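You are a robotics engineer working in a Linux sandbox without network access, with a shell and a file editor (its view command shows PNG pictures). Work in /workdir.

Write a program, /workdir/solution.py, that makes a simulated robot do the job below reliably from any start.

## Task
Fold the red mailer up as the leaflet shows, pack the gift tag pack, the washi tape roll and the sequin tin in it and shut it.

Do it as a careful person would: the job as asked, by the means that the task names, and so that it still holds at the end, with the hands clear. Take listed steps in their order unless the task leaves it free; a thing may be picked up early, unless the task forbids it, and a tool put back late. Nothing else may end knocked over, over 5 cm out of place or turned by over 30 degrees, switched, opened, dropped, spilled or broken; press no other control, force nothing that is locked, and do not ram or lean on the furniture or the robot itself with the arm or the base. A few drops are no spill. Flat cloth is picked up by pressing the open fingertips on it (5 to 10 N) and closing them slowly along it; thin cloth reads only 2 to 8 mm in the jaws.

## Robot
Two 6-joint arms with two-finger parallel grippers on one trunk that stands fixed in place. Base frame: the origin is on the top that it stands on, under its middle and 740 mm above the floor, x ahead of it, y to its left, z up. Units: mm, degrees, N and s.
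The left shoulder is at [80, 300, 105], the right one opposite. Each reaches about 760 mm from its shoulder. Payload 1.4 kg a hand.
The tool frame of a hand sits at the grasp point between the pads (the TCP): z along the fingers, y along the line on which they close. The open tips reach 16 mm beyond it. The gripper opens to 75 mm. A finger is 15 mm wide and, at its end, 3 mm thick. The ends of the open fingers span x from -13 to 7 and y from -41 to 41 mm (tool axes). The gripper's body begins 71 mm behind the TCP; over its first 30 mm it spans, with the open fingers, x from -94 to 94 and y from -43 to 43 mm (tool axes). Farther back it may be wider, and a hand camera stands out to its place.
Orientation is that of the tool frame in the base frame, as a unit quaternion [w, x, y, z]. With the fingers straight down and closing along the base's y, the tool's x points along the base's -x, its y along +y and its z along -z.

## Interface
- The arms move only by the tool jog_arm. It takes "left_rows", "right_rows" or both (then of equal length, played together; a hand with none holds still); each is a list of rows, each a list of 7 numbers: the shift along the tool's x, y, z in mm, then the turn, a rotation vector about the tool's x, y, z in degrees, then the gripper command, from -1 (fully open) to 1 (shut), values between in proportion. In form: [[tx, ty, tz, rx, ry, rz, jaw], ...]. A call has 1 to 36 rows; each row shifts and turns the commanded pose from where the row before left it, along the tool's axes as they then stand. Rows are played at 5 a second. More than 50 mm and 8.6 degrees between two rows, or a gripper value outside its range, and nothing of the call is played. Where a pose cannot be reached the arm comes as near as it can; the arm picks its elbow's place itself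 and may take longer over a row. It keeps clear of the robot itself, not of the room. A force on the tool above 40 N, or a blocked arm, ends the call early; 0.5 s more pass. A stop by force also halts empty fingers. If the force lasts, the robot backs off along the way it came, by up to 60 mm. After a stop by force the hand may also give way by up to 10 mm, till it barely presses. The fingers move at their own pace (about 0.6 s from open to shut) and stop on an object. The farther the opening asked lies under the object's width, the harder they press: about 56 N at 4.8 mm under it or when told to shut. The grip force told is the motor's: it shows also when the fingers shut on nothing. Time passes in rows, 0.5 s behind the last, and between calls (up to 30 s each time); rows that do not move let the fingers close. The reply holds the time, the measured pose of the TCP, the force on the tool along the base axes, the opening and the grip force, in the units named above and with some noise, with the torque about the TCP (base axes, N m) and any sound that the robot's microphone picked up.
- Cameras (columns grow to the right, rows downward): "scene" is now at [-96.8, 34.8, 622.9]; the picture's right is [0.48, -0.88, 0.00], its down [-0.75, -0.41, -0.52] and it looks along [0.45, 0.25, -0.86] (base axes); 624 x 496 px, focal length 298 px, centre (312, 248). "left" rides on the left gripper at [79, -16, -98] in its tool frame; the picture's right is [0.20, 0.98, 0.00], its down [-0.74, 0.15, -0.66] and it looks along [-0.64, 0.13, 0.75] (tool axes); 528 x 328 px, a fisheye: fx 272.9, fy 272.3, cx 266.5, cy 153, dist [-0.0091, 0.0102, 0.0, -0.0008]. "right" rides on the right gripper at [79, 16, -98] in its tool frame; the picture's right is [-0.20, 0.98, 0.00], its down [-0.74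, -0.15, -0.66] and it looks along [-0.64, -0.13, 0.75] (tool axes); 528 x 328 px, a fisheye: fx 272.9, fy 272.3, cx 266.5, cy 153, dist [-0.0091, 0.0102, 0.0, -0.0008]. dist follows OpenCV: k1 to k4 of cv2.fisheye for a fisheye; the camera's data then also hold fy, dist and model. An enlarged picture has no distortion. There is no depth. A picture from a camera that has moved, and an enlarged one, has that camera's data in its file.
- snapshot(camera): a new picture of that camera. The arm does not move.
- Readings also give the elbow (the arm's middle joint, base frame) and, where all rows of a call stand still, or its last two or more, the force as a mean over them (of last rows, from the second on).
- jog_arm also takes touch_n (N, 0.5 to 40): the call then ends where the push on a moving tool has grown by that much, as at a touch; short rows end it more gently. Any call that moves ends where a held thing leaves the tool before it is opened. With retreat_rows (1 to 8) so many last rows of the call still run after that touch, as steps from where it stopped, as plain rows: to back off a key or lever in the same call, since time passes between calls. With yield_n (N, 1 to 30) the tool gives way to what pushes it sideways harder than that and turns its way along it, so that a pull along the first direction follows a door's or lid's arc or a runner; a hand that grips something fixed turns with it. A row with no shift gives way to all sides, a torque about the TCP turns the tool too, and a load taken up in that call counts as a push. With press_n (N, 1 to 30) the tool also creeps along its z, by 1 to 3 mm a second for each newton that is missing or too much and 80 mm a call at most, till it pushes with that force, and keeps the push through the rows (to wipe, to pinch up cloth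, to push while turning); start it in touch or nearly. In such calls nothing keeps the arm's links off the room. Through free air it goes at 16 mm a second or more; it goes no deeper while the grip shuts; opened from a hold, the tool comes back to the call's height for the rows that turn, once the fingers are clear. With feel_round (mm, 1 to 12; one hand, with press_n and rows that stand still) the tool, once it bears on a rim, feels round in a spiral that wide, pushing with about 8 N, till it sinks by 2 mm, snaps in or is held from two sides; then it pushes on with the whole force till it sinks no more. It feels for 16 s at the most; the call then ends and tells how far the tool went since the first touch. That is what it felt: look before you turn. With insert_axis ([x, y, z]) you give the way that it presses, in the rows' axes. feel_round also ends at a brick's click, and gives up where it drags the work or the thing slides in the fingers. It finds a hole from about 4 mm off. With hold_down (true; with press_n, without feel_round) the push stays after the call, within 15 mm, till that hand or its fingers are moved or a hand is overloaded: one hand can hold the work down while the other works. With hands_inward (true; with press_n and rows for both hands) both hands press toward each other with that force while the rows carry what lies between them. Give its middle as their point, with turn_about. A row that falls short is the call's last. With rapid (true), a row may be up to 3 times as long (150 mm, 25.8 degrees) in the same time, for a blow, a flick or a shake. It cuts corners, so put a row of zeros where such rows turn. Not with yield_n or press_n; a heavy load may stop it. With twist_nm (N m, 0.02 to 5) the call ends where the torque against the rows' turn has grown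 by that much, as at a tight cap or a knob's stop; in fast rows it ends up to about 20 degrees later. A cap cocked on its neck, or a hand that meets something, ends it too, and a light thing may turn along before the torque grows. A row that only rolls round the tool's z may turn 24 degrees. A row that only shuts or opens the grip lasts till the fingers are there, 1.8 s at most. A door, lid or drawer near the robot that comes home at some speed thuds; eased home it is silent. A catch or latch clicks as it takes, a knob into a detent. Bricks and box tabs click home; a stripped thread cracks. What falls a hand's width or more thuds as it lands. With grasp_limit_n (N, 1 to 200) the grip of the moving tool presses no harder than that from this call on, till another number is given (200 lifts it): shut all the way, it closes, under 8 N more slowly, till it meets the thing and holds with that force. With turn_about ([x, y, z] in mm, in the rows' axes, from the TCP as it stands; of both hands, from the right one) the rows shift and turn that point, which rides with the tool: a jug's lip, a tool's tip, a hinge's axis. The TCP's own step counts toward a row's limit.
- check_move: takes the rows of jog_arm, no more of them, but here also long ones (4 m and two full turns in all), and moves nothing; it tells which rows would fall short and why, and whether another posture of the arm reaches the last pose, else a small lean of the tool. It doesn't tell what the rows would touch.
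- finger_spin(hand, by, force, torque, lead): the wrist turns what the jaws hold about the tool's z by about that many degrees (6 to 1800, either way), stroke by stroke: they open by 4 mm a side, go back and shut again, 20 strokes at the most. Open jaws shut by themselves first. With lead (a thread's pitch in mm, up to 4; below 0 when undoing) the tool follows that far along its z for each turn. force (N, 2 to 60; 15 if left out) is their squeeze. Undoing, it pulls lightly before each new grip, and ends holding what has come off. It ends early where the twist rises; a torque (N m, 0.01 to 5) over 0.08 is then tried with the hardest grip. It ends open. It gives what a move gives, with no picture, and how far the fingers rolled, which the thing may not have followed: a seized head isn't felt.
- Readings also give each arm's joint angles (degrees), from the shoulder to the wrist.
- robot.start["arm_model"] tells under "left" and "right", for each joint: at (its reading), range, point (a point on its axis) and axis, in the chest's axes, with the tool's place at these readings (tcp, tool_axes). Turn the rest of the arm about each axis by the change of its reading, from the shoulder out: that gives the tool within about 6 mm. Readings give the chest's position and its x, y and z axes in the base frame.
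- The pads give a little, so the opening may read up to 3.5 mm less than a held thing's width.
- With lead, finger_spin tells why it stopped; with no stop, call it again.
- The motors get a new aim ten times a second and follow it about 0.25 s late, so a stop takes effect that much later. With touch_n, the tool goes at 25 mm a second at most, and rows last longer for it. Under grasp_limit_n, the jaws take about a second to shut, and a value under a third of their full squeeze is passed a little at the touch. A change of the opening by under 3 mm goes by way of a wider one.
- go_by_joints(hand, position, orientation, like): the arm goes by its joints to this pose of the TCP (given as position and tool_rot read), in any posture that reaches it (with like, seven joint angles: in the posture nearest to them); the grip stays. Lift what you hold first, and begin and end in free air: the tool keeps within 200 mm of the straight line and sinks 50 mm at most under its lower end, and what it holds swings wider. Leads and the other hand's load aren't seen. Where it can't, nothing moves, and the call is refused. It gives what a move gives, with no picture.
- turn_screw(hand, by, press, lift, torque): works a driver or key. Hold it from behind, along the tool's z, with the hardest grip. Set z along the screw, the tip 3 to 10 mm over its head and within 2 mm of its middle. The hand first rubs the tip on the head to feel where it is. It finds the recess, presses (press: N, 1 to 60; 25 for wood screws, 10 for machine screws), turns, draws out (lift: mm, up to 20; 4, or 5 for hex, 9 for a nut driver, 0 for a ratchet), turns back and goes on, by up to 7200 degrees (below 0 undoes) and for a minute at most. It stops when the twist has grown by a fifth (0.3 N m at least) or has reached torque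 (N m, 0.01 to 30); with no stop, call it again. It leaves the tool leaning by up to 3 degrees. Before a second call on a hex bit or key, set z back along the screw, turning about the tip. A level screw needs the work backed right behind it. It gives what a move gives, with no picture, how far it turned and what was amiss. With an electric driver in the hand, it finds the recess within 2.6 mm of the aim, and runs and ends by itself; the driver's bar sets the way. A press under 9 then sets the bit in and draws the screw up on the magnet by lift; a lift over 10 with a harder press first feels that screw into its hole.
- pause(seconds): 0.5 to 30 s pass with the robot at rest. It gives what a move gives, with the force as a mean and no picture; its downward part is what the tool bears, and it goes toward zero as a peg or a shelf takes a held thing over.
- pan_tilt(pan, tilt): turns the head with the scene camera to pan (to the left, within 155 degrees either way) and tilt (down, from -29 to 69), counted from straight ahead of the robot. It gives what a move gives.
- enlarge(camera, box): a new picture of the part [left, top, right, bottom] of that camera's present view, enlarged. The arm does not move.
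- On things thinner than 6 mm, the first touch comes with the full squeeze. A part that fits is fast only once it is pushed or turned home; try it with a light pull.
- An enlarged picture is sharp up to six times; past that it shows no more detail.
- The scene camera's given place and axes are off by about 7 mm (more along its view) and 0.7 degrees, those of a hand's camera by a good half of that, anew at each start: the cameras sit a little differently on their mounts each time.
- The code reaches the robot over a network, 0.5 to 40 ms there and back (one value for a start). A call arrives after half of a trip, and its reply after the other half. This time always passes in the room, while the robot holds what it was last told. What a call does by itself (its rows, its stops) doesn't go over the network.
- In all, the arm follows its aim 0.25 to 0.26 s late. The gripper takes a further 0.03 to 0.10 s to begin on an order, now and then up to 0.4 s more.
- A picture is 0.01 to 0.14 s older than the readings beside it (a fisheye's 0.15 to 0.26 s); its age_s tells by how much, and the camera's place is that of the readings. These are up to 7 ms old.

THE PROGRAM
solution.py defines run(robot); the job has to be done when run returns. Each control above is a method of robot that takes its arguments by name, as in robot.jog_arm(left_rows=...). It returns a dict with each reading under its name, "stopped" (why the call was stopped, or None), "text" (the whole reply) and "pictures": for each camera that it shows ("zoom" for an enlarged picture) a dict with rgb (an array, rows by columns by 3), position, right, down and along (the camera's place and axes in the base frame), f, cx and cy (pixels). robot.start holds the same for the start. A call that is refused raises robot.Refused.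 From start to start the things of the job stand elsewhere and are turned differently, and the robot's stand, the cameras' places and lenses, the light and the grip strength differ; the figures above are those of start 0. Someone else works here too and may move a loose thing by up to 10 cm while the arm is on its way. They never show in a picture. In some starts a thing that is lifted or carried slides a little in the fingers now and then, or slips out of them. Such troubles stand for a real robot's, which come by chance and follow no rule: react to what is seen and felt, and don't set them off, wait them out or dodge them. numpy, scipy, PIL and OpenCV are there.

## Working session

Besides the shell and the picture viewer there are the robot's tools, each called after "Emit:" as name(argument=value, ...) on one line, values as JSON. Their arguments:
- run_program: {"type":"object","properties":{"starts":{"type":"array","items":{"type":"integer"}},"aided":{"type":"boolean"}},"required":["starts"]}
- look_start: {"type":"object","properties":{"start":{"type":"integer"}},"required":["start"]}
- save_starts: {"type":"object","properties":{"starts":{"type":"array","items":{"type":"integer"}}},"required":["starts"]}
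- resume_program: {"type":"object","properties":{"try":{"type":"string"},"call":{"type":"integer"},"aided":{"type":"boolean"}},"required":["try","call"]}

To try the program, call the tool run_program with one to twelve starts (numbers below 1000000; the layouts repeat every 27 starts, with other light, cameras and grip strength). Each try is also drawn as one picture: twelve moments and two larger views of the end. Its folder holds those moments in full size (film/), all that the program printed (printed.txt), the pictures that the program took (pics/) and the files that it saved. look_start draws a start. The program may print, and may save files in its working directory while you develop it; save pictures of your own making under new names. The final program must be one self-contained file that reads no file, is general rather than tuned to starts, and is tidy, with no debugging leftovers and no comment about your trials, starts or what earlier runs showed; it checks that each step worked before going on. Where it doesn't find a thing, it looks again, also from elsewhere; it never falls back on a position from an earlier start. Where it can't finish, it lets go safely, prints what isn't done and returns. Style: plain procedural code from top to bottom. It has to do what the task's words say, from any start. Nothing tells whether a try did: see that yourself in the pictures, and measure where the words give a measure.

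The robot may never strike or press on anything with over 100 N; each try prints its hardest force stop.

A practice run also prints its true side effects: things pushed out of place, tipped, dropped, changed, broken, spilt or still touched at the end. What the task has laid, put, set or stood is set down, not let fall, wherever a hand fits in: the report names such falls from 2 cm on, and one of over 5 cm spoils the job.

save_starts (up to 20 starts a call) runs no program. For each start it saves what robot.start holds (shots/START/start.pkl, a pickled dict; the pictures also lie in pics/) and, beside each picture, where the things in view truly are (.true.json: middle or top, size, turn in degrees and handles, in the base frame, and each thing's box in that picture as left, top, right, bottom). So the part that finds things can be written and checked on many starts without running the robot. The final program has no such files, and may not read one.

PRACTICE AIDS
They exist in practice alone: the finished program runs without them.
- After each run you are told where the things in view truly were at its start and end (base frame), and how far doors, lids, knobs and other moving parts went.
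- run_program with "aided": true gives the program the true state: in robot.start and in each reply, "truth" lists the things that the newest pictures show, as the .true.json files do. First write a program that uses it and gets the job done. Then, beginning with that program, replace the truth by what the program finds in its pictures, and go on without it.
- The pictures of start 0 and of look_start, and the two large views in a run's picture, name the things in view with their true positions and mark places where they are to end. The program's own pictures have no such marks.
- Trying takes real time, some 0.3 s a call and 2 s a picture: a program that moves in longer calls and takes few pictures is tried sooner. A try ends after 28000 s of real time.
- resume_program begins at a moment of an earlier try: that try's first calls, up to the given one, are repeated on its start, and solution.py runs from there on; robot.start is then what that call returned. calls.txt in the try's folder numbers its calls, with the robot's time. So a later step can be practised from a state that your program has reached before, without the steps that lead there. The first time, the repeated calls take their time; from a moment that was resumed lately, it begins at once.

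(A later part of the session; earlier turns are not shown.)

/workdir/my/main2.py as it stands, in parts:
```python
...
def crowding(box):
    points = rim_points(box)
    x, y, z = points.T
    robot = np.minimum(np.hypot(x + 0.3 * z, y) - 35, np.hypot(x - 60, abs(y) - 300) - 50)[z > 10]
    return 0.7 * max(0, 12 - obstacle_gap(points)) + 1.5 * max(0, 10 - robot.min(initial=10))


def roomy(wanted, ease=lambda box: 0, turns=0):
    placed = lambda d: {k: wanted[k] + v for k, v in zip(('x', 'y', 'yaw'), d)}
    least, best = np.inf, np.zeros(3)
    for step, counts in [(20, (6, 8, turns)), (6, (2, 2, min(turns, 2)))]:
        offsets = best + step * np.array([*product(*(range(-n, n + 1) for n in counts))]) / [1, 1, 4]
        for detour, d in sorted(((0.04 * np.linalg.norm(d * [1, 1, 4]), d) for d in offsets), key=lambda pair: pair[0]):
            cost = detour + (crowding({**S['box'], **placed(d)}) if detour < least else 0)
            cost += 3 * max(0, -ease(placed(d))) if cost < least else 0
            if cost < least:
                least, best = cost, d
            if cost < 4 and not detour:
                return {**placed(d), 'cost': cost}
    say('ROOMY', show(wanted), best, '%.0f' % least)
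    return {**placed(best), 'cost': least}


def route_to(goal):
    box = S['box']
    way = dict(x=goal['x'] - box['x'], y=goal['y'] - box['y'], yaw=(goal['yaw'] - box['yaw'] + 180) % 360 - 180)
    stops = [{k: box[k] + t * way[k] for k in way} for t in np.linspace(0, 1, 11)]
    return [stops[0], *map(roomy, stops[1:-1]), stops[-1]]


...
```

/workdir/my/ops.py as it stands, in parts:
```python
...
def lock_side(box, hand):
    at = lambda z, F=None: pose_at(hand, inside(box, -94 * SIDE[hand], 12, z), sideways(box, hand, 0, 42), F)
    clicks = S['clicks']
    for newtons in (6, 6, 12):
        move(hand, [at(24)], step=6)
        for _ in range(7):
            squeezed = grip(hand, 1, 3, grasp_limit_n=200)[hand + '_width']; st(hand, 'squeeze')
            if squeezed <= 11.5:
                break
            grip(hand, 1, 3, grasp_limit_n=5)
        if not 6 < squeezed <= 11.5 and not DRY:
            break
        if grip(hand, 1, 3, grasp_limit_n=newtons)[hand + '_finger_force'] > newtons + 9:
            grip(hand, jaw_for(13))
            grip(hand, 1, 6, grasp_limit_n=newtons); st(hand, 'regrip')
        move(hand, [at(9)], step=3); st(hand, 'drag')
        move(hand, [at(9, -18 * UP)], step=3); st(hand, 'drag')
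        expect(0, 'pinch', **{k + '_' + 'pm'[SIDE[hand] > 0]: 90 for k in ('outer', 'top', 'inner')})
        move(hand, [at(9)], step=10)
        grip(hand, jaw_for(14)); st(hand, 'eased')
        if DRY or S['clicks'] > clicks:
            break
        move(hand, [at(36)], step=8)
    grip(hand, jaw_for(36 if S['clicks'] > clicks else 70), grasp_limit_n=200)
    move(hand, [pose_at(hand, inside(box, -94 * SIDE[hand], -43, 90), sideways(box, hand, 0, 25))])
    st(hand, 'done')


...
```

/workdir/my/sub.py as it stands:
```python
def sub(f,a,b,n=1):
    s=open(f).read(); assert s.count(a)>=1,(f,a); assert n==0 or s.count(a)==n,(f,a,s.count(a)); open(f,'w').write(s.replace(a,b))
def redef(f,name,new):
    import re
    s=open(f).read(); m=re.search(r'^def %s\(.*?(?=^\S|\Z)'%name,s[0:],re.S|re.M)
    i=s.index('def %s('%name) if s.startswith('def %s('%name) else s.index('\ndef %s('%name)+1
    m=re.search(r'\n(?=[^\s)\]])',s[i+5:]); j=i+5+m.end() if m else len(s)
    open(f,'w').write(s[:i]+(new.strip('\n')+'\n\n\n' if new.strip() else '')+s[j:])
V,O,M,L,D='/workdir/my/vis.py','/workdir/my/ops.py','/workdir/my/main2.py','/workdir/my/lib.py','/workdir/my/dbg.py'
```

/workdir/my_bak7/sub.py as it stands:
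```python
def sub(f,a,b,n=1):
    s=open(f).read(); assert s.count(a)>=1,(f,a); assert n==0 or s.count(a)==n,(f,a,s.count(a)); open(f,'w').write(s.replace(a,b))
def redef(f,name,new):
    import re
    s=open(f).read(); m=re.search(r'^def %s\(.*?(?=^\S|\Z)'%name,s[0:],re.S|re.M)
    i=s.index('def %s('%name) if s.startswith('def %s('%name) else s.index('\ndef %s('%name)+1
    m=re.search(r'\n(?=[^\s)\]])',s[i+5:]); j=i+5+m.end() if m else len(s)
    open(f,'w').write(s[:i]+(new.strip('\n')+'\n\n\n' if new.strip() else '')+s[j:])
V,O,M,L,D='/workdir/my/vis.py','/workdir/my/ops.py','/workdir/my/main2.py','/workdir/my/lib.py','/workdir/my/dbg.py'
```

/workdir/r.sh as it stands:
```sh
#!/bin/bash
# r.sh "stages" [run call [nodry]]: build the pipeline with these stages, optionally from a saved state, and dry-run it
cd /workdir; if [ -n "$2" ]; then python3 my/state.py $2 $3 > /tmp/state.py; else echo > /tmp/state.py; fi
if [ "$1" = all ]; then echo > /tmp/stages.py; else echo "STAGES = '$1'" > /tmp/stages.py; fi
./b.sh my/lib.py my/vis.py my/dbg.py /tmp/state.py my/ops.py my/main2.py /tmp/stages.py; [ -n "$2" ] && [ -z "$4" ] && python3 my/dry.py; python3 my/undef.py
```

```bash
cd /workdir; sed -i 's/-94 \* SIDE\[hand\], 12, z/-94 * SIDE[hand], 17, z/' my/ops.py; ./r.sh all; for s in 7 8; do (python3 my/dry.py $s "survey front_up back_up ears" > /tmp/d$s.txt 2>&1 &) ; done; sleep 100; for s in 7 8; do echo "## $s"; cut -c1-150 /tmp/d$s.txt | awk '!s[$0]++'; done
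```

```text
## 7
ROOMY (135,10,274)  [ 20. 146.   0.] 29
ROOMY (127,131,274)  [60.  6.  0.] 27
ROOMY (100,181,322)  [ 94. -48.   0.] 4
ROOMY (108,77,226)  [ 80. -40.   0.] 7
ROOMY (45,195,370)  [132. -52.   0.] 13
flip ease left 3.9636375936405908 [-0.1  0.1 -1. ]
!! line flip:984<tried:1647<raise_front:1819 left fing-1 z=-11
!! line flip:1002<tried:1647<raise_front:1819 left fing+1 z=-17
!! line flip:1004<tried:1647<raise_front:1819 left fing+1 z=-11
ROOMY (272,97,185)  [-54.   0.   2.] 2
ROOMY (272,-97,-5)  [  0. -14.  -3.] 1
ROOMY (199,126,295)  [-34.   0.   0.] 1
ROOMY (201,122,282)  [-54. -14.   0.] 2
ROOMY (204,119,268)  [-120.  108.    0.] 6
ROOMY (206,115,254)  [-100.  134.    0.] 7
ROOMY (209,112,241)  [-120.  128.    0.] 7
ROOMY (211,108,228)  [-46.  28.   0.] 2
ROOMY (213,104,214)  [-14.   0.   0.] 1
ROOMY (225,36,334)  [-14.  28.   0.] 1
ROOMY (233,11,337)  [-34. -28.   0.] 2
ROOMY (241,-13,340)  [-20. -40.   0.] 2
ROOMY (249,-38,343)  [ -6. -34.   0.] 1
ROOMY (256,-62,346)  [ -8. -20.   0.] 1
ROOMY (264,-87,349)  [-6. -8.  0.] 0
carry {'left': 3, 'right': 11}
carry right 116.0 (272,-111,352) 
flip ease left 3.9477525657414017 [ 0.1 -0.  -1. ]
!! line flip:984<tried:1647<raise_back:1854 left fing+1 z=-10
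!! line flip:1002<tried:1647<raise_back:1854 left fing-1 z=-14
!! line flip:1004<tried:1647<raise_back:1854 left fing-1 z=-8
ROOMY (285,-55,-48)  [ 0. 28.  0.] 1
carry right 116.0 (285,-27,-48) 
ROOMY (284,-22,304)  [ 0. 14.  0.] 1
ROOMY (284,-19,299)  [ 0. 14.  0.] 1
ROOMY (283,-16,295)  [ 6. 14.  0.] 1
ROOMY (282,-14,291)  [ 0. 20.  0.] 1
ROOMY (282,-11,287)  [ 0. 20.  0.] 1
ROOMY (282,-8,283)  [ 0. 14.  0.] 1
ROOMY (281,-5,278)  [ 0. 14.  0.] 1
carry right 116.0 (280,0,270) 
!! line swing:281<reach:900<fold_ear:1090 left clearance 15
ROOMY (275,0,270)  [-8.  28.  -1.5] 1
!! line swing:281<reach:900<fold_ear:1090 right clearance 18
done
calls 176 rows 1210
## 8
ROOMY (137,10,283)  [ 28. 146.   0.] 24
ROOMY (148,90,283)  [14. 66.  0.] 21
ROOMY (114,135,331)  [80. -8.  0.] 3
ROOMY (137,34,235)  [ 60. -40.   0.] 29
!! line land:951<shove:939<tried:1647 left fing+1 z=-9
!! line land:951<shove:939<tried:1647 left fing-1 z=-9
!! line shove:941<tried:1647<make_room:1804 left fing+1 z=-9
!! line shove:941<tried:1647<make_room:1804 left fing-1 z=-9
!! line unpress:399<shove:944<tried:1647 left fing+1 z=-9
!! line unpress:399<shove:944<tried:1647 left fing-1 z=-9
ROOMY (114,135,-29)  [80. -8.  0.] 3
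ROOMY (57,140,19)  [132.  -6.   0.] 6
ROOMY (148,90,-77)  [14. 66.  0.] 21
flip ease left 3.834760367599578 [-0.3  0.1 -1. ]
!! line land:951<flip:979<tried:1647 left fing-1 z=-8
!! line flip:980<tried:1647<raise_front:1819 left fing-1 z=-8
!! line flip:984<tried:1647<raise_front:1819 left fing-1 z=-12
!! line grip:268<flip:986<tried:1647 left fing+1 z=-8
!! line grip:268<flip:986<tried:1647 left fing-1 z=-9
!! line flip:994<tried:1647<raise_front:1819 left body z=5
!! line flip:994<tried:1647<raise_front:1819 left rack z=5
!! line flip:998<tried:1647<raise_front:1819 left body z=-0
!! line flip:1002<tried:1647<raise_front:1819 left fing+1 z=-19
!! line flip:1004<tried:1647<raise_front:1819 left fing+1 z=-12
ROOMY (272,97,185)  [-54.  12.   5.] 2
ROOMY (272,-97,-5)  [-54.    6.   -6.5] 10
ROOMY (201,122,-71)  [-48.   0.   0.] 2
ROOMY (203,120,-85)  [-114.   88.    0.] 6
ROOMY (206,118,-100)  [-120.  120.    0.] 7
ROOMY (208,116,-114)  [-114.  128.    0.] 7
ROOMY (211,115,-128)  [-126.  128.    0.] 7
ROOMY (213,113,-142)  [-46.  28.   0.] 2
ROOMY (216,111,-156)  [-14.   0.   0.] 1
ROOMY (201,62,-24)  [0. 8. 0.] 0
ROOMY (203,40,-22)  [ 0. 34.  0.] 2
ROOMY (206,18,-20)  [-28. -40.   0.] 2
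ROOMY (208,-4,-18)  [-28. -14.   0.] 1
ROOMY (211,-25,-17)  [-28.  12.   0.] 1
ROOMY (213,-47,-15)  [-40.   0.   0.] 2
ROOMY (216,-69,-13)  [-46.   8.   0.] 2
carry {'left': 4, 'right': 11}
carry right 116.0 (218,-91,-12) 
flip ease left 4.007881567466029 [ 0.  0. -1.]
!! line flip:984<tried:1647<raise_back:1854 left fing+1 z=-10
!! line flip:1002<tried:1647<raise_back:1854 left fing-1 z=-13
ROOMY (285,-55,-48)  [-68.  60.   0.] 4
ROOMY (218,-81,-15)  [-48.   8.   0.] 2
ROOMY (218,-72,-19)  [-48.   8.   0.] 2
ROOMY (218,-62,-22)  [-48.   8.   0.] 2
ROOMY (218,-53,-26)  [-48.   6.   0.] 2
ROOMY (218,-43,-30)  [-88.   0.   0.] 4
ROOMY (217,-33,-33)  [-26.  74.   0.] 3
ROOMY (217,-24,-37)  [-6. 14.  0.] 1
ROOMY (217,-14,-41)  [-6.  8.  0.] 1
carry right 115.8 (217,5,-48) 
ROOMY (280,0,270)  [-8. 26.  0.] 1
carry right 116.0 (272,26,270) 
ROOMY (275,0,270)  [-6.  20.  -3.5] 1
!! line swing:281<reach:900<fold_ear:1090 left clearance 16
!! line fold_ear:1091<tried:1647<turn_in_ear:1900 left clearance 18
ROOMY (275,0,270)  [-8. 28.  0.] 1
done
calls 176 rows 1214
```

```bash
cd /workdir; python3 - <<'E'
exec(open('/workdir/my/sub.py').read())
sub(M,"np.hypot(x + 0.3 * z, y) - 35,","np.hypot(x + 0.3 * z, y) - 25,")
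sub(M,"def roomy(wanted, ease=lambda box: 0, turns=0):","def roomy(wanted, ease=lambda box: 0, turns=0, span=(6, 8)):")
sub(M,"[(20, (6, 8, turns)),","[(20, (*span, turns)),")
sub(M,"*map(roomy, stops[1:-1])","*(roomy(stop, span=(2, 0)) for stop in stops[1:-1])")
E
./r.sh all; for s in 12 8; do (python3 my/dry.py $s "survey front_up back_up" > /tmp/d$s.txt 2>&1 &) ; done; sleep 80; for s in 8 12; do echo "## $s"; cut -c1-150 /tmp/d$s.txt | awk '!s[$0]++' | grep -v "z=-" | head -50; done; cut -c1-150 runs/084_start12/lines.txt | sed -n 4,21p
```

```text
## 8
ROOMY (137,10,283)  [ 28. 146.   0.] 24
ROOMY (148,90,283)  [14. 66.  0.] 21
ROOMY (114,135,331)  [80. -8.  0.] 3
ROOMY (137,34,235)  [ 60. -40.   0.] 29
ROOMY (114,135,-29)  [80. -8.  0.] 3
ROOMY (57,140,19)  [132.  -6.   0.] 6
ROOMY (148,90,-77)  [14. 66.  0.] 21
flip ease left 3.834760367599578 [-0.3  0.1 -1. ]
!! line flip:994<tried:1647<raise_front:1819 left body z=5
!! line flip:994<tried:1647<raise_front:1819 left rack z=5
ROOMY (272,97,185)  [-54.  12.   5.] 2
ROOMY (272,-97,-5)  [-54.    6.   -6.5] 10
ROOMY (201,122,-71)  [-40.   6.   0.] 2
ROOMY (203,120,-85)  [-52. -12.   0.] 28
ROOMY (206,118,-100)  [-12. -12.   0.] 35
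ROOMY (208,116,-114)  [-34.   6.   0.] 23
ROOMY (211,115,-128)  [-52.  12.   0.] 10
ROOMY (213,113,-142)  [-52.   0.   0.] 2
ROOMY (216,111,-156)  [-14.   0.   0.] 1
ROOMY (203,40,-22)  [ 0. 12.  0.] 4
ROOMY (206,18,-20)  [-6.  0.  0.] 8
ROOMY (208,-4,-18)  [-26.   0.   0.] 1
ROOMY (211,-25,-17)  [-28.  12.   0.] 1
ROOMY (213,-47,-15)  [-40.   0.   0.] 2
ROOMY (216,-69,-13)  [-46.   0.   0.] 2
carry {'left': 6, 'right': 11}
carry right 116.0 (218,-91,-12) 
flip ease left 4.007881567466029 [ 0.  0. -1.]
ROOMY (285,-55,-48)  [-68.  60.   0.] 4
ROOMY (218,-81,-15)  [-46.  12.   0.] 2
ROOMY (218,-72,-19)  [-46.  12.   0.] 2
ROOMY (218,-62,-22)  [-34.  12.   0.] 2
ROOMY (218,-53,-26)  [-34.  12.   0.] 1
ROOMY (218,-43,-30)  [-28.  12.   0.] 4
ROOMY (217,-33,-33)  [-14.  12.   0.] 2
ROOMY (217,-24,-37)  [-12.  12.   0.] 1
ROOMY (217,-14,-41)  [-8. 12.  0.] 1
carry right 115.9 (217,5,-48) 
ROOMY (280,0,270)  [-8. 26.  0.] 1
carry right 116.0 (272,26,270) 
done
calls 129 rows 914
## 12
ROOMY (150,10,-30)  [   6. -100.    0.] 41
!! line swing:281<calibrate:1784<survey:2043 left obstacle 1 at [295. 267. 135.]
!! line go_home:1656<calibrate:1787<survey:2043 left obstacle 4 at [286. 223. 119.]
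ROOMY (140,-163,-30)  [ 60. -26.   0.] 32
ROOMY (83,-157,18)  [108.  68.   0.] 5
ROOMY (173,-209,-78)  [ 46. 108.   0.] 38
!! line swing:281<reach:900<shove:938 left obstacle -14 at [307. 277. 132.]
!! line go_home:1656<make_room:1807<raise_front:1817 left obstacle 2 at [281. 279. 130.]
ROOMY (41,-195,66)  [132.   0.   0.] 15
flip ease right 3.9440424157106095 [ 0.1  0.  -1. ]
!! line go_home:1656<raise_front:1820<front_up:2052 left obstacle 1 at [285. 300. 134.]
ROOMY (272,97,185)  [-112.  -100.     1.5] 43
ROOMY (272,-97,-5)  [ -12.  -160.    13.5] 41
ROOMY (169,-29,136)  [-8.  6.  0.] 1
ROOMY (205,-123,16)  [ 8. 12.  0.] 2
ROOMY (212,-139,15)  [14. 12.  0.] 12
ROOMY (219,-156,14)  [20. 12.  0.] 25
ROOMY (226,-173,13)  [20. 12.  0.] 28
ROOMY (233,-190,12)  [34.  0.  0.] 34
ROOMY (239,-207,11)  [40.  0.  0.] 34
ROOMY (246,-223,10)  [0. 0. 0.] 34
ROOMY (253,-240,9)  [0. 0. 0.] 33
carry {'left': 11, 'right': 11}
carry right 115.4 (260,-257,8) 
flip ease left -12.78068986917355 [ 0.3  0.  -1. ]
!! line swing:281<flip:978<tried:1647 left obstacle 3 at [289. 291. 129.]
UNREACH left 5 6 (array([-75.6,  54.3,  68.4,  95.6,  21.7,  94.8]), np.float64(-7.606418496979714))
UNREACH left 0 4 (array([-75.5,  48.8,  75.5,  88.4,  21.3,  95.3]), np.float64(-0.3666663594110702))
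!! line go_home:1656<raise_back:1855<back_up:2061 left obstacle 5 at [302. 202. 109.]
!! line swing:281<lift_lid:1269<bend_back:1867 left obstacle 7 at [294. 279. 122.]
!! line go_home:1656<bend_back:1873<tried:1647 left obstacle 2 at [339. 110.  86.]
ROOMY (285,-55,-48)  [-80.  74.   0.] 4
ROOMY (254,-229,3)  [  8. -12.   0.] 35
ROOMY (249,-202,-3)  [28.  6.  0.] 36
ROOMY (244,-174,-8)  [8. 6. 0.] 34
ROOMY (238,-147,-14)  [12.  6.  0.] 33
ROOMY (232,-119,-20)  [-46.   6.   0.] 28
ROOMY (227,-91,-25)  [-52.  12.   0.] 24
ROOMY (222,-64,-31)  [-52.  12.   0.] 15
ROOMY (216,-36,-37)  [-14.  12.   0.] 19
ROOMY (210,-9,-42)  [-26.  12.   0.] 2
carry right 114.8 (205,19,-48) 
ROOMY (280,0,270)  [-48. -46.   0.] 3
ROOMY (210,6,304)  [-8. 12.  0.] 1
ROOMY (213,-1,299)  [-28.  12.   0.] 1
ROOMY (216,-7,295)  [-14. -12.   0.] 1
carry right 115.8 (232,-46,270) 
done
calls 131 rows 996
leaflet 1.0 [425.3  65.2   0. ] -50
board (array([ 470.7, -265.2,    0. ]), array([ 59. , 140.6]))
blank (146,-167,330)  1.00 -10.00 true (140,-163,-30) 
ROOMY (156,10,330)  [  40. -106.    0.] 30
calibrated [6, 7] 83
{'scene': array([10.1,  4.1,  4.5, -0.8,  1.9,  4.3]), 'left': array([-0. ,  0.2,  0.2,  0.7,  2.2, -0.4, -3.3, -0.9, -0.3, -0.2, -1. , -0.1,  2. , -1
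leaflet 1.0 [441.4 -82.1   0. ] -48
board (array([ 404.8, -269.6,    0. ]), array([56.3, 89.4]))
ROOMY (114,-189,325)  [  86. -166.    0.] 38
ROOMY (58,-178,373)  [132.  48.   0.] 18
ROOMY (144,-238,277)  [ 108. -166.    0.] 39
shove l 94,279,3 F 7,2,7 w0 (107,-195,323) 
shove l 84,277,4 F 5,-2,6 w0 (97,-194,330) 
shove l 87,281,4 F 5,-2,4 w0 (79,-195,-21) 
shove l 83,288,4 F 6,-2,5 w0 (64,-201,-12) 
shove l 76,297,4 F 4,-2,5 w0 (56,-214,-4) 
shove l 45,307,5 F 5,-3,3 w0 (49,-223,-0) 
LOOK make_room (21,-243,-6)  mis1098 WIDE | err y-20 x-28 yaw-5
```

```bash
cd /workdir; cat r.sh; wc -l my/*.py; cat my/main2.py
```

```text
#!/bin/bash
# r.sh "stages" [run call [nodry]]: build the pipeline with these stages, optionally from a saved state, and dry-run it
cd /workdir; if [ -n "$2" ]; then python3 my/state.py $2 $3 > /tmp/state.py; else echo > /tmp/state.py; fi
if [ "$1" = all ]; then echo > /tmp/stages.py; else echo "STAGES = '$1'" > /tmp/stages.py; fi
./b.sh my/lib.py my/vis.py my/dbg.py /tmp/state.py my/ops.py my/main2.py /tmp/stages.py; [ -n "$2" ] && [ -z "$4" ] && python3 my/dry.py; python3 my/undef.py
     9 my/an.py
    26 my/c1.py
    69 my/cal.py
    48 my/cal2.py
     9 my/cal3.py
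    53 my/cal4.py
    35 my/cal5.py
    34 my/cm.py
    73 my/dbg.py
    89 my/dry.py
    12 my/e10.py
     8 my/e11.py
    15 my/e12.py
    10 my/e13.py
     5 my/e14.py
     6 my/e15.py
     6 my/e16.py
     4 my/e17.py
     4 my/e18.py
    15 my/e19.py
    28 my/e20.py
    26 my/e21.py
    13 my/e22.py
     8 my/e23.py
    16 my/e24.py
    10 my/e25.py
    12 my/e26.py
    22 my/e27.py
    16 my/e7.py
    21 my/e8.py
    15 my/e9.py
    71 my/fe.py
    15 my/fl.py
    95 my/geo.py
    14 my/it1.py
    22 my/it2.py
    12 my/it3.py
    24 my/kin.py
     8 my/lg.py
   399 my/lib.py
    13 my/lk.py
   133 my/main1.py
   496 my/main2.py
    16 my/mo.py
    20 my/mont.py
     9 my/ob.py
   761 my/ops.py
    22 my/packsearch.py
    29 my/pr1.py
    27 my/pr2.py
    19 my/pr3.py
    26 my/probe.py
    66 my/rec.py
    23 my/rect.py
     9 my/sd.py
    12 my/state.py
    13 my/stiff.py
     9 my/sub.py
     7 my/sum.py
    41 my/t.py
     9 my/tk.py
    38 my/tk1.py
    15 my/top.py
    14 my/tv.py
     7 my/undef.py
    20 my/v1.py
    51 my/views.py
   392 my/vis.py
  3674 total


BENCH = dict(x=275, y=0, yaw=270)
ITEMS = {'gift tag pack': (20, -2, 30), 'washi tape roll': (-19, 24, 40), 'sequin tin': (-34, -22, 18)}
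LID_STATES = dict(lid=90, tuck=90, back=90), dict(lid=50, tuck=65), dict(lid=20, tuck=55)
POSTURES = {'back': ([(13, 338, 103, -7, 152, -91), (11, 301, 56, -17, 142, -97), (12, 334, 45, -13, 146, -95), (10, 274, 70, -19, 137, -99)],
                     [(-11, -80, 84, 0, 167, 66), (-11, -25, 26, 0, 167, 66), (-24, -90, 90, 0, 180, 0)]),
            'wall': ([(-262, -1, 22, -93, 93, -50), (-287, -1, 39, -93, 93, -50), (-93, 104, 44, -91, 91, -52), (-203, 82, 67, -93, 93, -50),
                      (-202, -82, 69, 0, 126, 0), (-149, -59, 36, 0, 126, 0), (-154, -82, 34, 0, 126, 0)], [(66, -85, 70, 173, 0, -50)])}
DIPS = 0, -1.5, 1.5
TABLE = (-120, -750), (600, 750)


def attempts(what, count=3):
    yield from range(count)
    raise Unfinished(what)


def tried(step, *args):
    try:
        step(*args)
        return True
    except Setback as setback:
        print('setback:', setback); say('SETBACK', step.__name__, setback)
        clear_hands()
        return False


def go_home(*hands):
    play({h: joint_path(h, *home(h)) for h in hands or BASE})
    for hand in hands or BASE:
        settle(hand, 25, 2)


def clear_hands():
    for hand in sorted(BASE, key=lambda h: ('held', h) in S):
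        if np.linalg.norm(S['cmd'][hand][0] - home(hand)[0]) > 25:
            for step in (unload, set_down, part_fingers, back_off, leave):
                with suppress(Setback):
                    step(hand)


def look(*outcomes):
    before = S['box']
    priors = [{**before, **outcome} for outcome in (*outcomes, {})]
    spread = dict(x=8, y=8, yaw=3, **{wall: 3 for wall in ('front', 'back') if before.get(wall, 0) > 10})
    if any(('held', hand) in S for hand in BASE):
        spread.pop('front', None)
    spread.update({k: np.clip(abs(v - before.get(k, 0)) / 3, 6, 15) for outcome in outcomes for k, v in outcome.items()})
    for wide in (0, 1):
        view = close_up(np.vstack([rim_points(prior) for prior in priors]), 25 + 25 * wide)
        box = best_fit(view, priors, spread)
        if misfit(view, box) < 700:
            break
        spin = (priors[0]['yaw'] - before['yaw'] + 180) % 360 - 180
        on_the_way = lambda t: dict(yaw=before['yaw'] + t * spin, **{k: before[k] + t * (priors[0][k] - before[k]) for k in 'xy'})
        priors = [box] + [{**prior, **on_the_way(t)} for prior in (priors[0], before) for t in (0, 0.33, 0.67, 1)]
        spread = {**{k: 2 * v for k, v in spread.items()}, 'x': 35, 'y': 35, 'yaw': 15}
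    S['box'] = {**box, 'yaw': (box['yaw'] + 30) % 360 - 30}
    looked(view, S['box'], misfit(view, box), wide)
    if misfit(view, box) > 5400:
        raise Unfinished('make out how the mailer lies')
    return S['box']


def look_across(hand, *outcomes):
    box, way = S['box'], SIDE[hand] * turn(UP, 20 * SIDE[hand]) @ axes(S['box'])[0]
    swing(hand, *pose_at(hand, inside(box, 0, 10, 150) - 200 * way, frame(lean(way, 43), -way)), jaw=-1)
    wait(0.5)
    view = snap(hand)
    S['box'] = best_fit(view, [{**box, **outcome} for outcome in (*outcomes, {})], dict(x=3, y=3, yaw=1.5, back=3, lid=10, tuck=10))
    looked(view, S['box'], 0, 0, hand)
    return 181 - angle('back') - angle('lid')


def angle(panel):
    return S['box'].get(panel, 0)


def ease_at(box, task, hand):
    B, mirror = turn(UP, box['yaw']), np.array([SIDE[hand], 1, 1])
    poses = [(h, np.array(posture)) for h, postures in zip((hand, OTHER[hand]), POSTURES[task]) for posture in postures]
    return min(leeway(h, [box['x'], box['y'], 0] + B @ (mirror * p[:3]), B @ (mirror[:, None] * rotation(p[3:]) * mirror[[1, 0, 2]])) for h, p in poses)


def crowding(box):
    points = rim_points(box)
    x, y, z = points.T
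    robot = np.minimum(np.hypot(x + 0.3 * z, y) - 25, np.hypot(x - 60, abs(y) - 300) - 50)[z > 10]
    return 0.7 * max(0, 12 - obstacle_gap(points)) + 1.5 * max(0, 10 - robot.min(initial=10))


def roomy(wanted, ease=lambda box: 0, turns=0, span=(6, 8)):
    placed = lambda d: {k: wanted[k] + v for k, v in zip(('x', 'y', 'yaw'), d)}
    least, best = np.inf, np.zeros(3)
    for step, counts in [(20, (*span, turns)), (6, (2, 2, min(turns, 2)))]:
        offsets = best + step * np.array([*product(*(range(-n, n + 1) for n in counts))]) / [1, 1, 4]
        for detour, d in sorted(((0.04 * np.linalg.norm(d * [1, 1, 4]), d) for d in offsets), key=lambda pair: pair[0]):
            cost = detour + (crowding({**S['box'], **placed(d)}) if detour < least else 0)
            cost += 3 * max(0, -ease(placed(d))) if cost < least else 0
            if cost < least:
                least, best = cost, d
            if cost < 4 and not detour:
                return {**placed(d), 'cost': cost}
    say('ROOMY', show(wanted), best, '%.0f' % least)
    return {**placed(best), 'cost': least}


def route_to(goal):
    box = S['box']
    way = dict(x=goal['x'] - box['x'], y=goal['y'] - box['y'], yaw=(goal['yaw'] - box['yaw'] + 180) % 360 - 180)
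    stops = [{k: box[k] + t * way[k] for k in way} for t in np.linspace(0, 1, 11)]
    return [stops[0], *(roomy(stop, span=(2, 0)) for stop in stops[1:-1]), stops[-1]]


def note_obstacles():
    S['leaflet'], S['board'] = locate_leaflet(head(15, 62)), locate_board(S['scene']); say('board', S['board'] and S['board'][::2])


def front_flipper(box):
    edge = inside(box, 0, -125, 0)
    options = [(hand, near_end(box, hand, x)) for hand in nearest_first(edge) if SIDE[hand] * edge[1] > -130 for x in (30, -15)]
    return max(((min(2, flip_grasp(hand, box, 'front', x, 52, (0, 12, -12))[0]), hand, x) for hand, x in options), key=lambda option: option[0])


def flipping_ease(box):
    return min(front_flipper(box)[0] - 2, (box['x'] - 190) / 5, (135 - box['y']) / 5)


def find_blank():
    for pan, tilt in [(15, 62), (-25, 62), (50, 60), (0, 45)]:
        score, box = locate_blank(head(pan, tilt))
        if score > 0.45:
            S['box'], quality = fit_edges(close_up(rim_points(box), 12), box, dict(x=30, y=30, yaw=15), (16, 10, 6, 3))
            say('blank', show(S['box']), '%.2f %.2f' % (score, quality), 'true', ts())
            return S['box']
    raise Unfinished('find the mailer')


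def centre_blank():
    for _ in range(5):
        box = find_blank()
        middle = 175 + 60 * axes(box)[0][1]
        goal = roomy(dict(x=np.clip(box['x'] + 10, middle - 15, middle + 20), y=10, yaw=box['yaw']), flipping_ease)
        if lies_at(goal, 40) or goal['cost'] > 15:
            return
        tried(slide, box, goal); expect(0, 'slid', **goal)
        go_home()
    find_blank()


def calibrate():
    for _ in attempts('match the cameras to the arms', 2):
        scene = close_up(rim_points(S['box']), 12)
        pictures = {hand: [] for hand in BASE}
        for hand, m in SIDE.items():
            for x, y, z, azimuth, tilt, roll in VIEWPOINTS:
                swing(hand, *pose_at(hand, [x, m * y, z], pointing(np.array([1., 0, 0]), m * azimuth, tilt, m * roll)), jaw=-1)
                wait(0.5)
                pictures[hand].append(snap(hand))
            go_home(hand)
        solved = solve_errors(S['box'], scene, pictures)
        if solved:
            break
        find_blank()
    S['box'], S['error'] = solved
    for hand in BASE:
        sync(hand)
    set_gauge(S['box']); say(S['error'])
    note_obstacles()


def make_room(first):
    box = S['box']
    goals = {degrees: roomy(pivoted(box, degrees), flipping_ease) for degrees in (0, 48, -48)}
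    degrees = min(goals, key=lambda d: goals[d]['cost'] + abs(d) / (6 if first else 3))
    if degrees:
        tried(shove, box, degrees)
    elif not lies_at(goals[0], 8):
        tried(slide, box, goals[0]); expect(0, 'slid', **goals[0])
    go_home()
    look(pivoted(box, degrees) if degrees else pose_of(goals[0]))


def raise_front():
    for attempt in attempts('raise the front wall', 10):
        if angle('front') > 17:
            return
        ease, hand, x = front_flipper(S['box'])
        if (ease < 0 or S['box']['x'] < 165) and attempt < 5:
            make_room(attempt == 0)
        else:
            tried(flip, hand, S['box'], 'front', x, 52, 4 + DIPS[attempt % 3], min(18 + attempt, 24))
            go_home()
            look({'front': 35})


def pose_of(box):
    return {k: box[k] for k in ('x', 'y', 'yaw')}


def lies_at(goal, mm=25, degrees=12):
    box = S['box']
    return np.hypot(box['x'] - goal['x'], box['y'] - goal['y']) < mm and abs((box['yaw'] - goal['yaw'] + 180) % 360 - 180) < degrees


def best_carry(hand, goal):
    route = route_to(goal)
    return max((carry_grasp(h, S['box'], route) for h in (hand, OTHER[hand])), key=lambda option: min(option[0], 110))


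def turn_blank(hand, goal):
    for _ in attempts('turn the blank', 5):
        if lies_at(goal, 28, 9):
            return
        raise_front()
        _, carrier, R, route = best_carry(hand, goal); say('carry', carrier, round(_, 1), show(route[-1]))
        if tried(carry, carrier, S['box'], R, route):
            leave(carrier)
        look({**pose_of(route[-1]), 'front': 42})


def raise_back(hand):
    for attempt in attempts('raise the back wall', 8):
        if angle('back') > 79:
            return
        if angle('back') < 15:
            tried(flip, hand, S['box'], 'tuck', 25 * SIDE[hand], 40, 5 + DIPS[attempt % 3], min(12 + 3 * attempt, 24))
            go_home()
            if look({'tuck': 15})['tuck'] < 3:
                continue
        tried(bend_back, hand, OTHER[hand])
        S['box'].update(lid=0, tuck=0)
        look({'back': 86, 'lid': 0, ('back ear', 1): -10, ('back ear', -1): -10}, {'back': 35})


def bend_back(hand, holder):
    pin_floor(S['box'], holder)
    box = look()
    if angle('back') < 15:
        lift_lid(box, hand)
        box = look({'back': 30, 'lid': 4, 'tuck': 0})
    else:
        swing(hand, *pose_at(hand, over_crease(box, hand, 290, 25), facing_crease(box, hand, 60)), jaw=1)
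    if angle('back') > 15:
        crease_back(box, hand)
    go_home(hand)
    unpress(holder, 15)
    back_off(holder, 80)
    go_home(holder)


def steady_front(hand):
    if ('held', hand) in S:
        return
    goal = pose_of(roomy(BENCH, lambda box: ease_at(box, 'wall', OTHER[hand]), 4))
    for _ in attempts('take hold of the front wall'):
        if tried(hold_wall, S['box'], hand, goal):
            S['box']['front'] = 83
            look(goal)
            if pinching(hand) and lies_at(goal):
                return
            let_go(hand)
        look({**goal, 'front': 45})


def turn_in_ear(hand, wall):
    ear = wall + ' ear', -SIDE[hand]
    for _ in attempts(f'fold a {wall} ear in'):
        if angle(ear) > 70:
            S['box'][ear] = 90
            return
        steady_front(OTHER[hand])
        tried(fold_ear, S['box'], hand, wall)
        look({ear: 97} if wall == 'front' else {ear: 88, 'back': angle('back') - 8})


def build_side(hand):
    box = S['box']
    (roll_side if angle(('outer', -SIDE[hand])) < 15 else catch_side)(box, hand)
    comb_side(box, hand)
    lock_side(box, hand)
    leave(hand)
    let_go(OTHER[hand])


def erect_side(hand):
    side = [(name, -SIDE[hand]) for name in ('outer', 'top', 'inner')]
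    for attempt in attempts('lock a side wall', 4):
        steady_front(OTHER[hand])
        if angle('back') < 86:
            tried(square_back, S['box'], hand, 30 if attempt else 5)
            look({'back': 86})
        steady_front(OTHER[hand])
        tried(build_side, hand)
        curled = dict(zip(side, (48, 42, 64)))
        look(dict(zip(side, (90, 90, 90)), front=85, back=88), {**curled, 'front': 55}, curled)
        if angle(side[0]) > 75:
            S['box'].update(zip(side, (90, 90, 90)))
            return


def spot_items(view):
    for name in S['to pack']:
        score, *place = locate_item(view, name, *TABLE)
        say('spot', name, '%.2f' % score, *place, true_item(name))
        if score > 0.5:
            S['seen'][name] = place


def search(name):
    if name not in S['seen']:
        go_home()
        spot_items(snap('scene'))
        spot_items(close_up(rim_points(S['box']), 25))
    if name not in S['seen']:
        way = axes(S['box'])[0]
        swing('left', *pose_at('left', inside(S['box'], -35, -30, 115), frame(-UP, -way)), jaw=-1)
        wait(0.5)
        spot_items(snap('left'))
        leave('left')
    for x, y in [*S['spots'], (220, 470), (220, -470), (70, 580), (70, -580)]:
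        hand = 'left' if y > 0 else 'right'
        out = np.array([x, y, 0]) - BASE[hand]
        p = BASE[hand] + unit(out) * np.clip(np.linalg.norm(out), 230, 340) + 150 * UP
        if name not in S['seen']:
            for roll in (90, -90):
                swing(hand, *pose_at(hand, p, leaning(hand, p, 5, roll)), jaw=-1)
                wait(0.5)
                spot_items(snap(hand))
            go_home(hand)
    return S['seen'].pop(name, None)


def in_box(p):
    return (abs((p - inside(S['box'], 0, 0, 0)) @ turn(UP, S['box']['yaw']))[:2] < [90, 60]).all()


def fetch(hand, name, p, yaw):
    x, y, tilt = ITEMS[name]
    p, R, yaw = hover(hand, name, p, yaw, min(tilt, 32))
    for other in [other for other in S['seen'] if yaw is not None and finger_room(p, R, other) < 7]:
        pick(hand, *hover(hand, other, *S['seen'].pop(other), 30)[:2])
        set_aside(S['box'], hand, other)
        p, R, yaw = hover(hand, name, *S['seen'].pop(name, (p, yaw)), min(tilt, 32))
    pick(hand, p, R)
    box = look()
    place(box, hand, x, y, tilt)
    if yaw is not None:
        nudge(box, hand, y + 12, tilt + 3)
    withdraw(box, hand)


def pack(name):
    for _ in attempts(f'pack the {name}', 5):
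        place = search(name)
        if place and in_box(place[0]):
            return
        if place and tried(fetch, S.setdefault('packer', 'left' if place[0][1] > 0 else 'right'), name, *place):
            look(); item_log(name)
            if not DRY: v = close_up(rim_points(S['box']), 25); c = inside(S['box'], 0, 0, 0); say('INBOX', name, locate_item(v, name, c[:2] - 100, c[:2] + 100, 19), true_item(name))
            return


def fold_wings():
    wings = [('wing', m) for m in (1, -1)]
    for _ in attempts('fold the lid wings', 4):
        if min(map(angle, wings)) < 42:
            tried(bend_wings, S['box'])
            look(dict.fromkeys(wings, 58))
        if min(map(angle, wings)) > 42:
            tried(crease_wings, S['box'])
            go_home()
            look(dict.fromkeys(wings, 93))
        if min(map(angle, wings)) > 84:
            S['box'].update(dict.fromkeys(wings, 93))
            return


def bend_tuck():
    for goal in [dict(x=285, y=-15, yaw=270)]:
        hold_box(S['box'], 'right', goal)
        fold_tuck(look(goal), 'left')
    go_home('left')
    goal = dict(x=268, y=-10, yaw=252)
    bring(look({'tuck': 52, 'back': 85}), 'right', goal)
    let_go('right')


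def lid_opening():
    look(*LID_STATES)
    return look_across('left', *LID_STATES)


def close_lid():
    back_stop(S['box'], 'right')
    look()
    opening = look_across('left')
    if opening > 16:
        shut(S['box'], 'left')
        go_home('left')
        opening = lid_opening()
    if opening <= 16:
        press_home(S['box'], 'left')
    go_home('left')
    back_off('right', 90)
    go_home('right')


def survey():
    S['seen'], S['to pack'] = {}, list(ITEMS)
    spot_items(prepare(S['robot'].start['pictures']['scene'], 'scene'))
    S['spots'] = [p[:2] for p, _ in S['seen'].values()]
    note_obstacles()
    go_home()
    centre_blank()
    calibrate()
    mark('calibrated')


def sideways_spot(turner):
    return roomy(dict(x=272, y=97 * SIDE[turner], yaw=90 + 95 * SIDE[turner]), lambda box: ease_at(box, 'back', OTHER[turner]) - 2, 3)


def front_up():
    raise_front()
    spots = {hand: sideways_spot(hand) for hand in BASE}
    stops = {hand: len(best_carry(hand, spots[hand])[3]) for hand in BASE}; say('carry', stops)
    S['turner'] = hand = min(BASE, key=lambda h: spots[h]['cost'] - 3 * stops[h] + 10 * (SIDE[h] * axes(S['box'])[0][0] > 0))
    turn_blank(hand, spots[hand]); mark('sideways')


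def back_up():
    hand = S['turner']
    raise_back(OTHER[hand])
    turn_blank(hand, roomy(dict(x=285, y=55 * SIDE[hand], yaw=90 + 138 * SIDE[hand])))
    turn_blank(hand, roomy(dict(x=280, y=0, yaw=270))); mark('benched')


def ears():
    for hand in BASE:
        if ('held', hand) in S:
            go_home(OTHER[hand])
            let_go(hand)
            look({'front': 50})
        turn_in_ear(hand, 'front')
        turn_in_ear(hand, 'back')
    mark('ears')


def side1(): erect_side('right'); mark('side1')
def side2(): erect_side('left'); mark('erected')


def packing():
    for name in ITEMS:
        pack(name)
        S['to pack'].remove(name)
    go_home(); mark('packed')


def wings():
    fold_wings()
    for _ in attempts('fold the tuck flap'):
        tried(bend_tuck)
        if look(dict(x=268, y=-10, yaw=252, tuck=52))['tuck'] > 35:
            break
    mark('folded')


def close():
    for _ in attempts('shut the lid', 5):
        tried(close_lid)
        opening = lid_opening()
        go_home()
        if opening < 5:
            return


ALL = STAGES = 'survey front_up back_up ears side1 side2 packing wings close'


def job():
    for stage in (STAGES if STATE else ALL).split(): globals()[stage]()


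def run(robot):
    begin(robot)
    try:
        job()
        print('done')
    except (Setback, Unfinished) as e:
        print('NOT DONE', e); say('NOT DONE', e)
        clear_hands()
    finally:
        dump()
```

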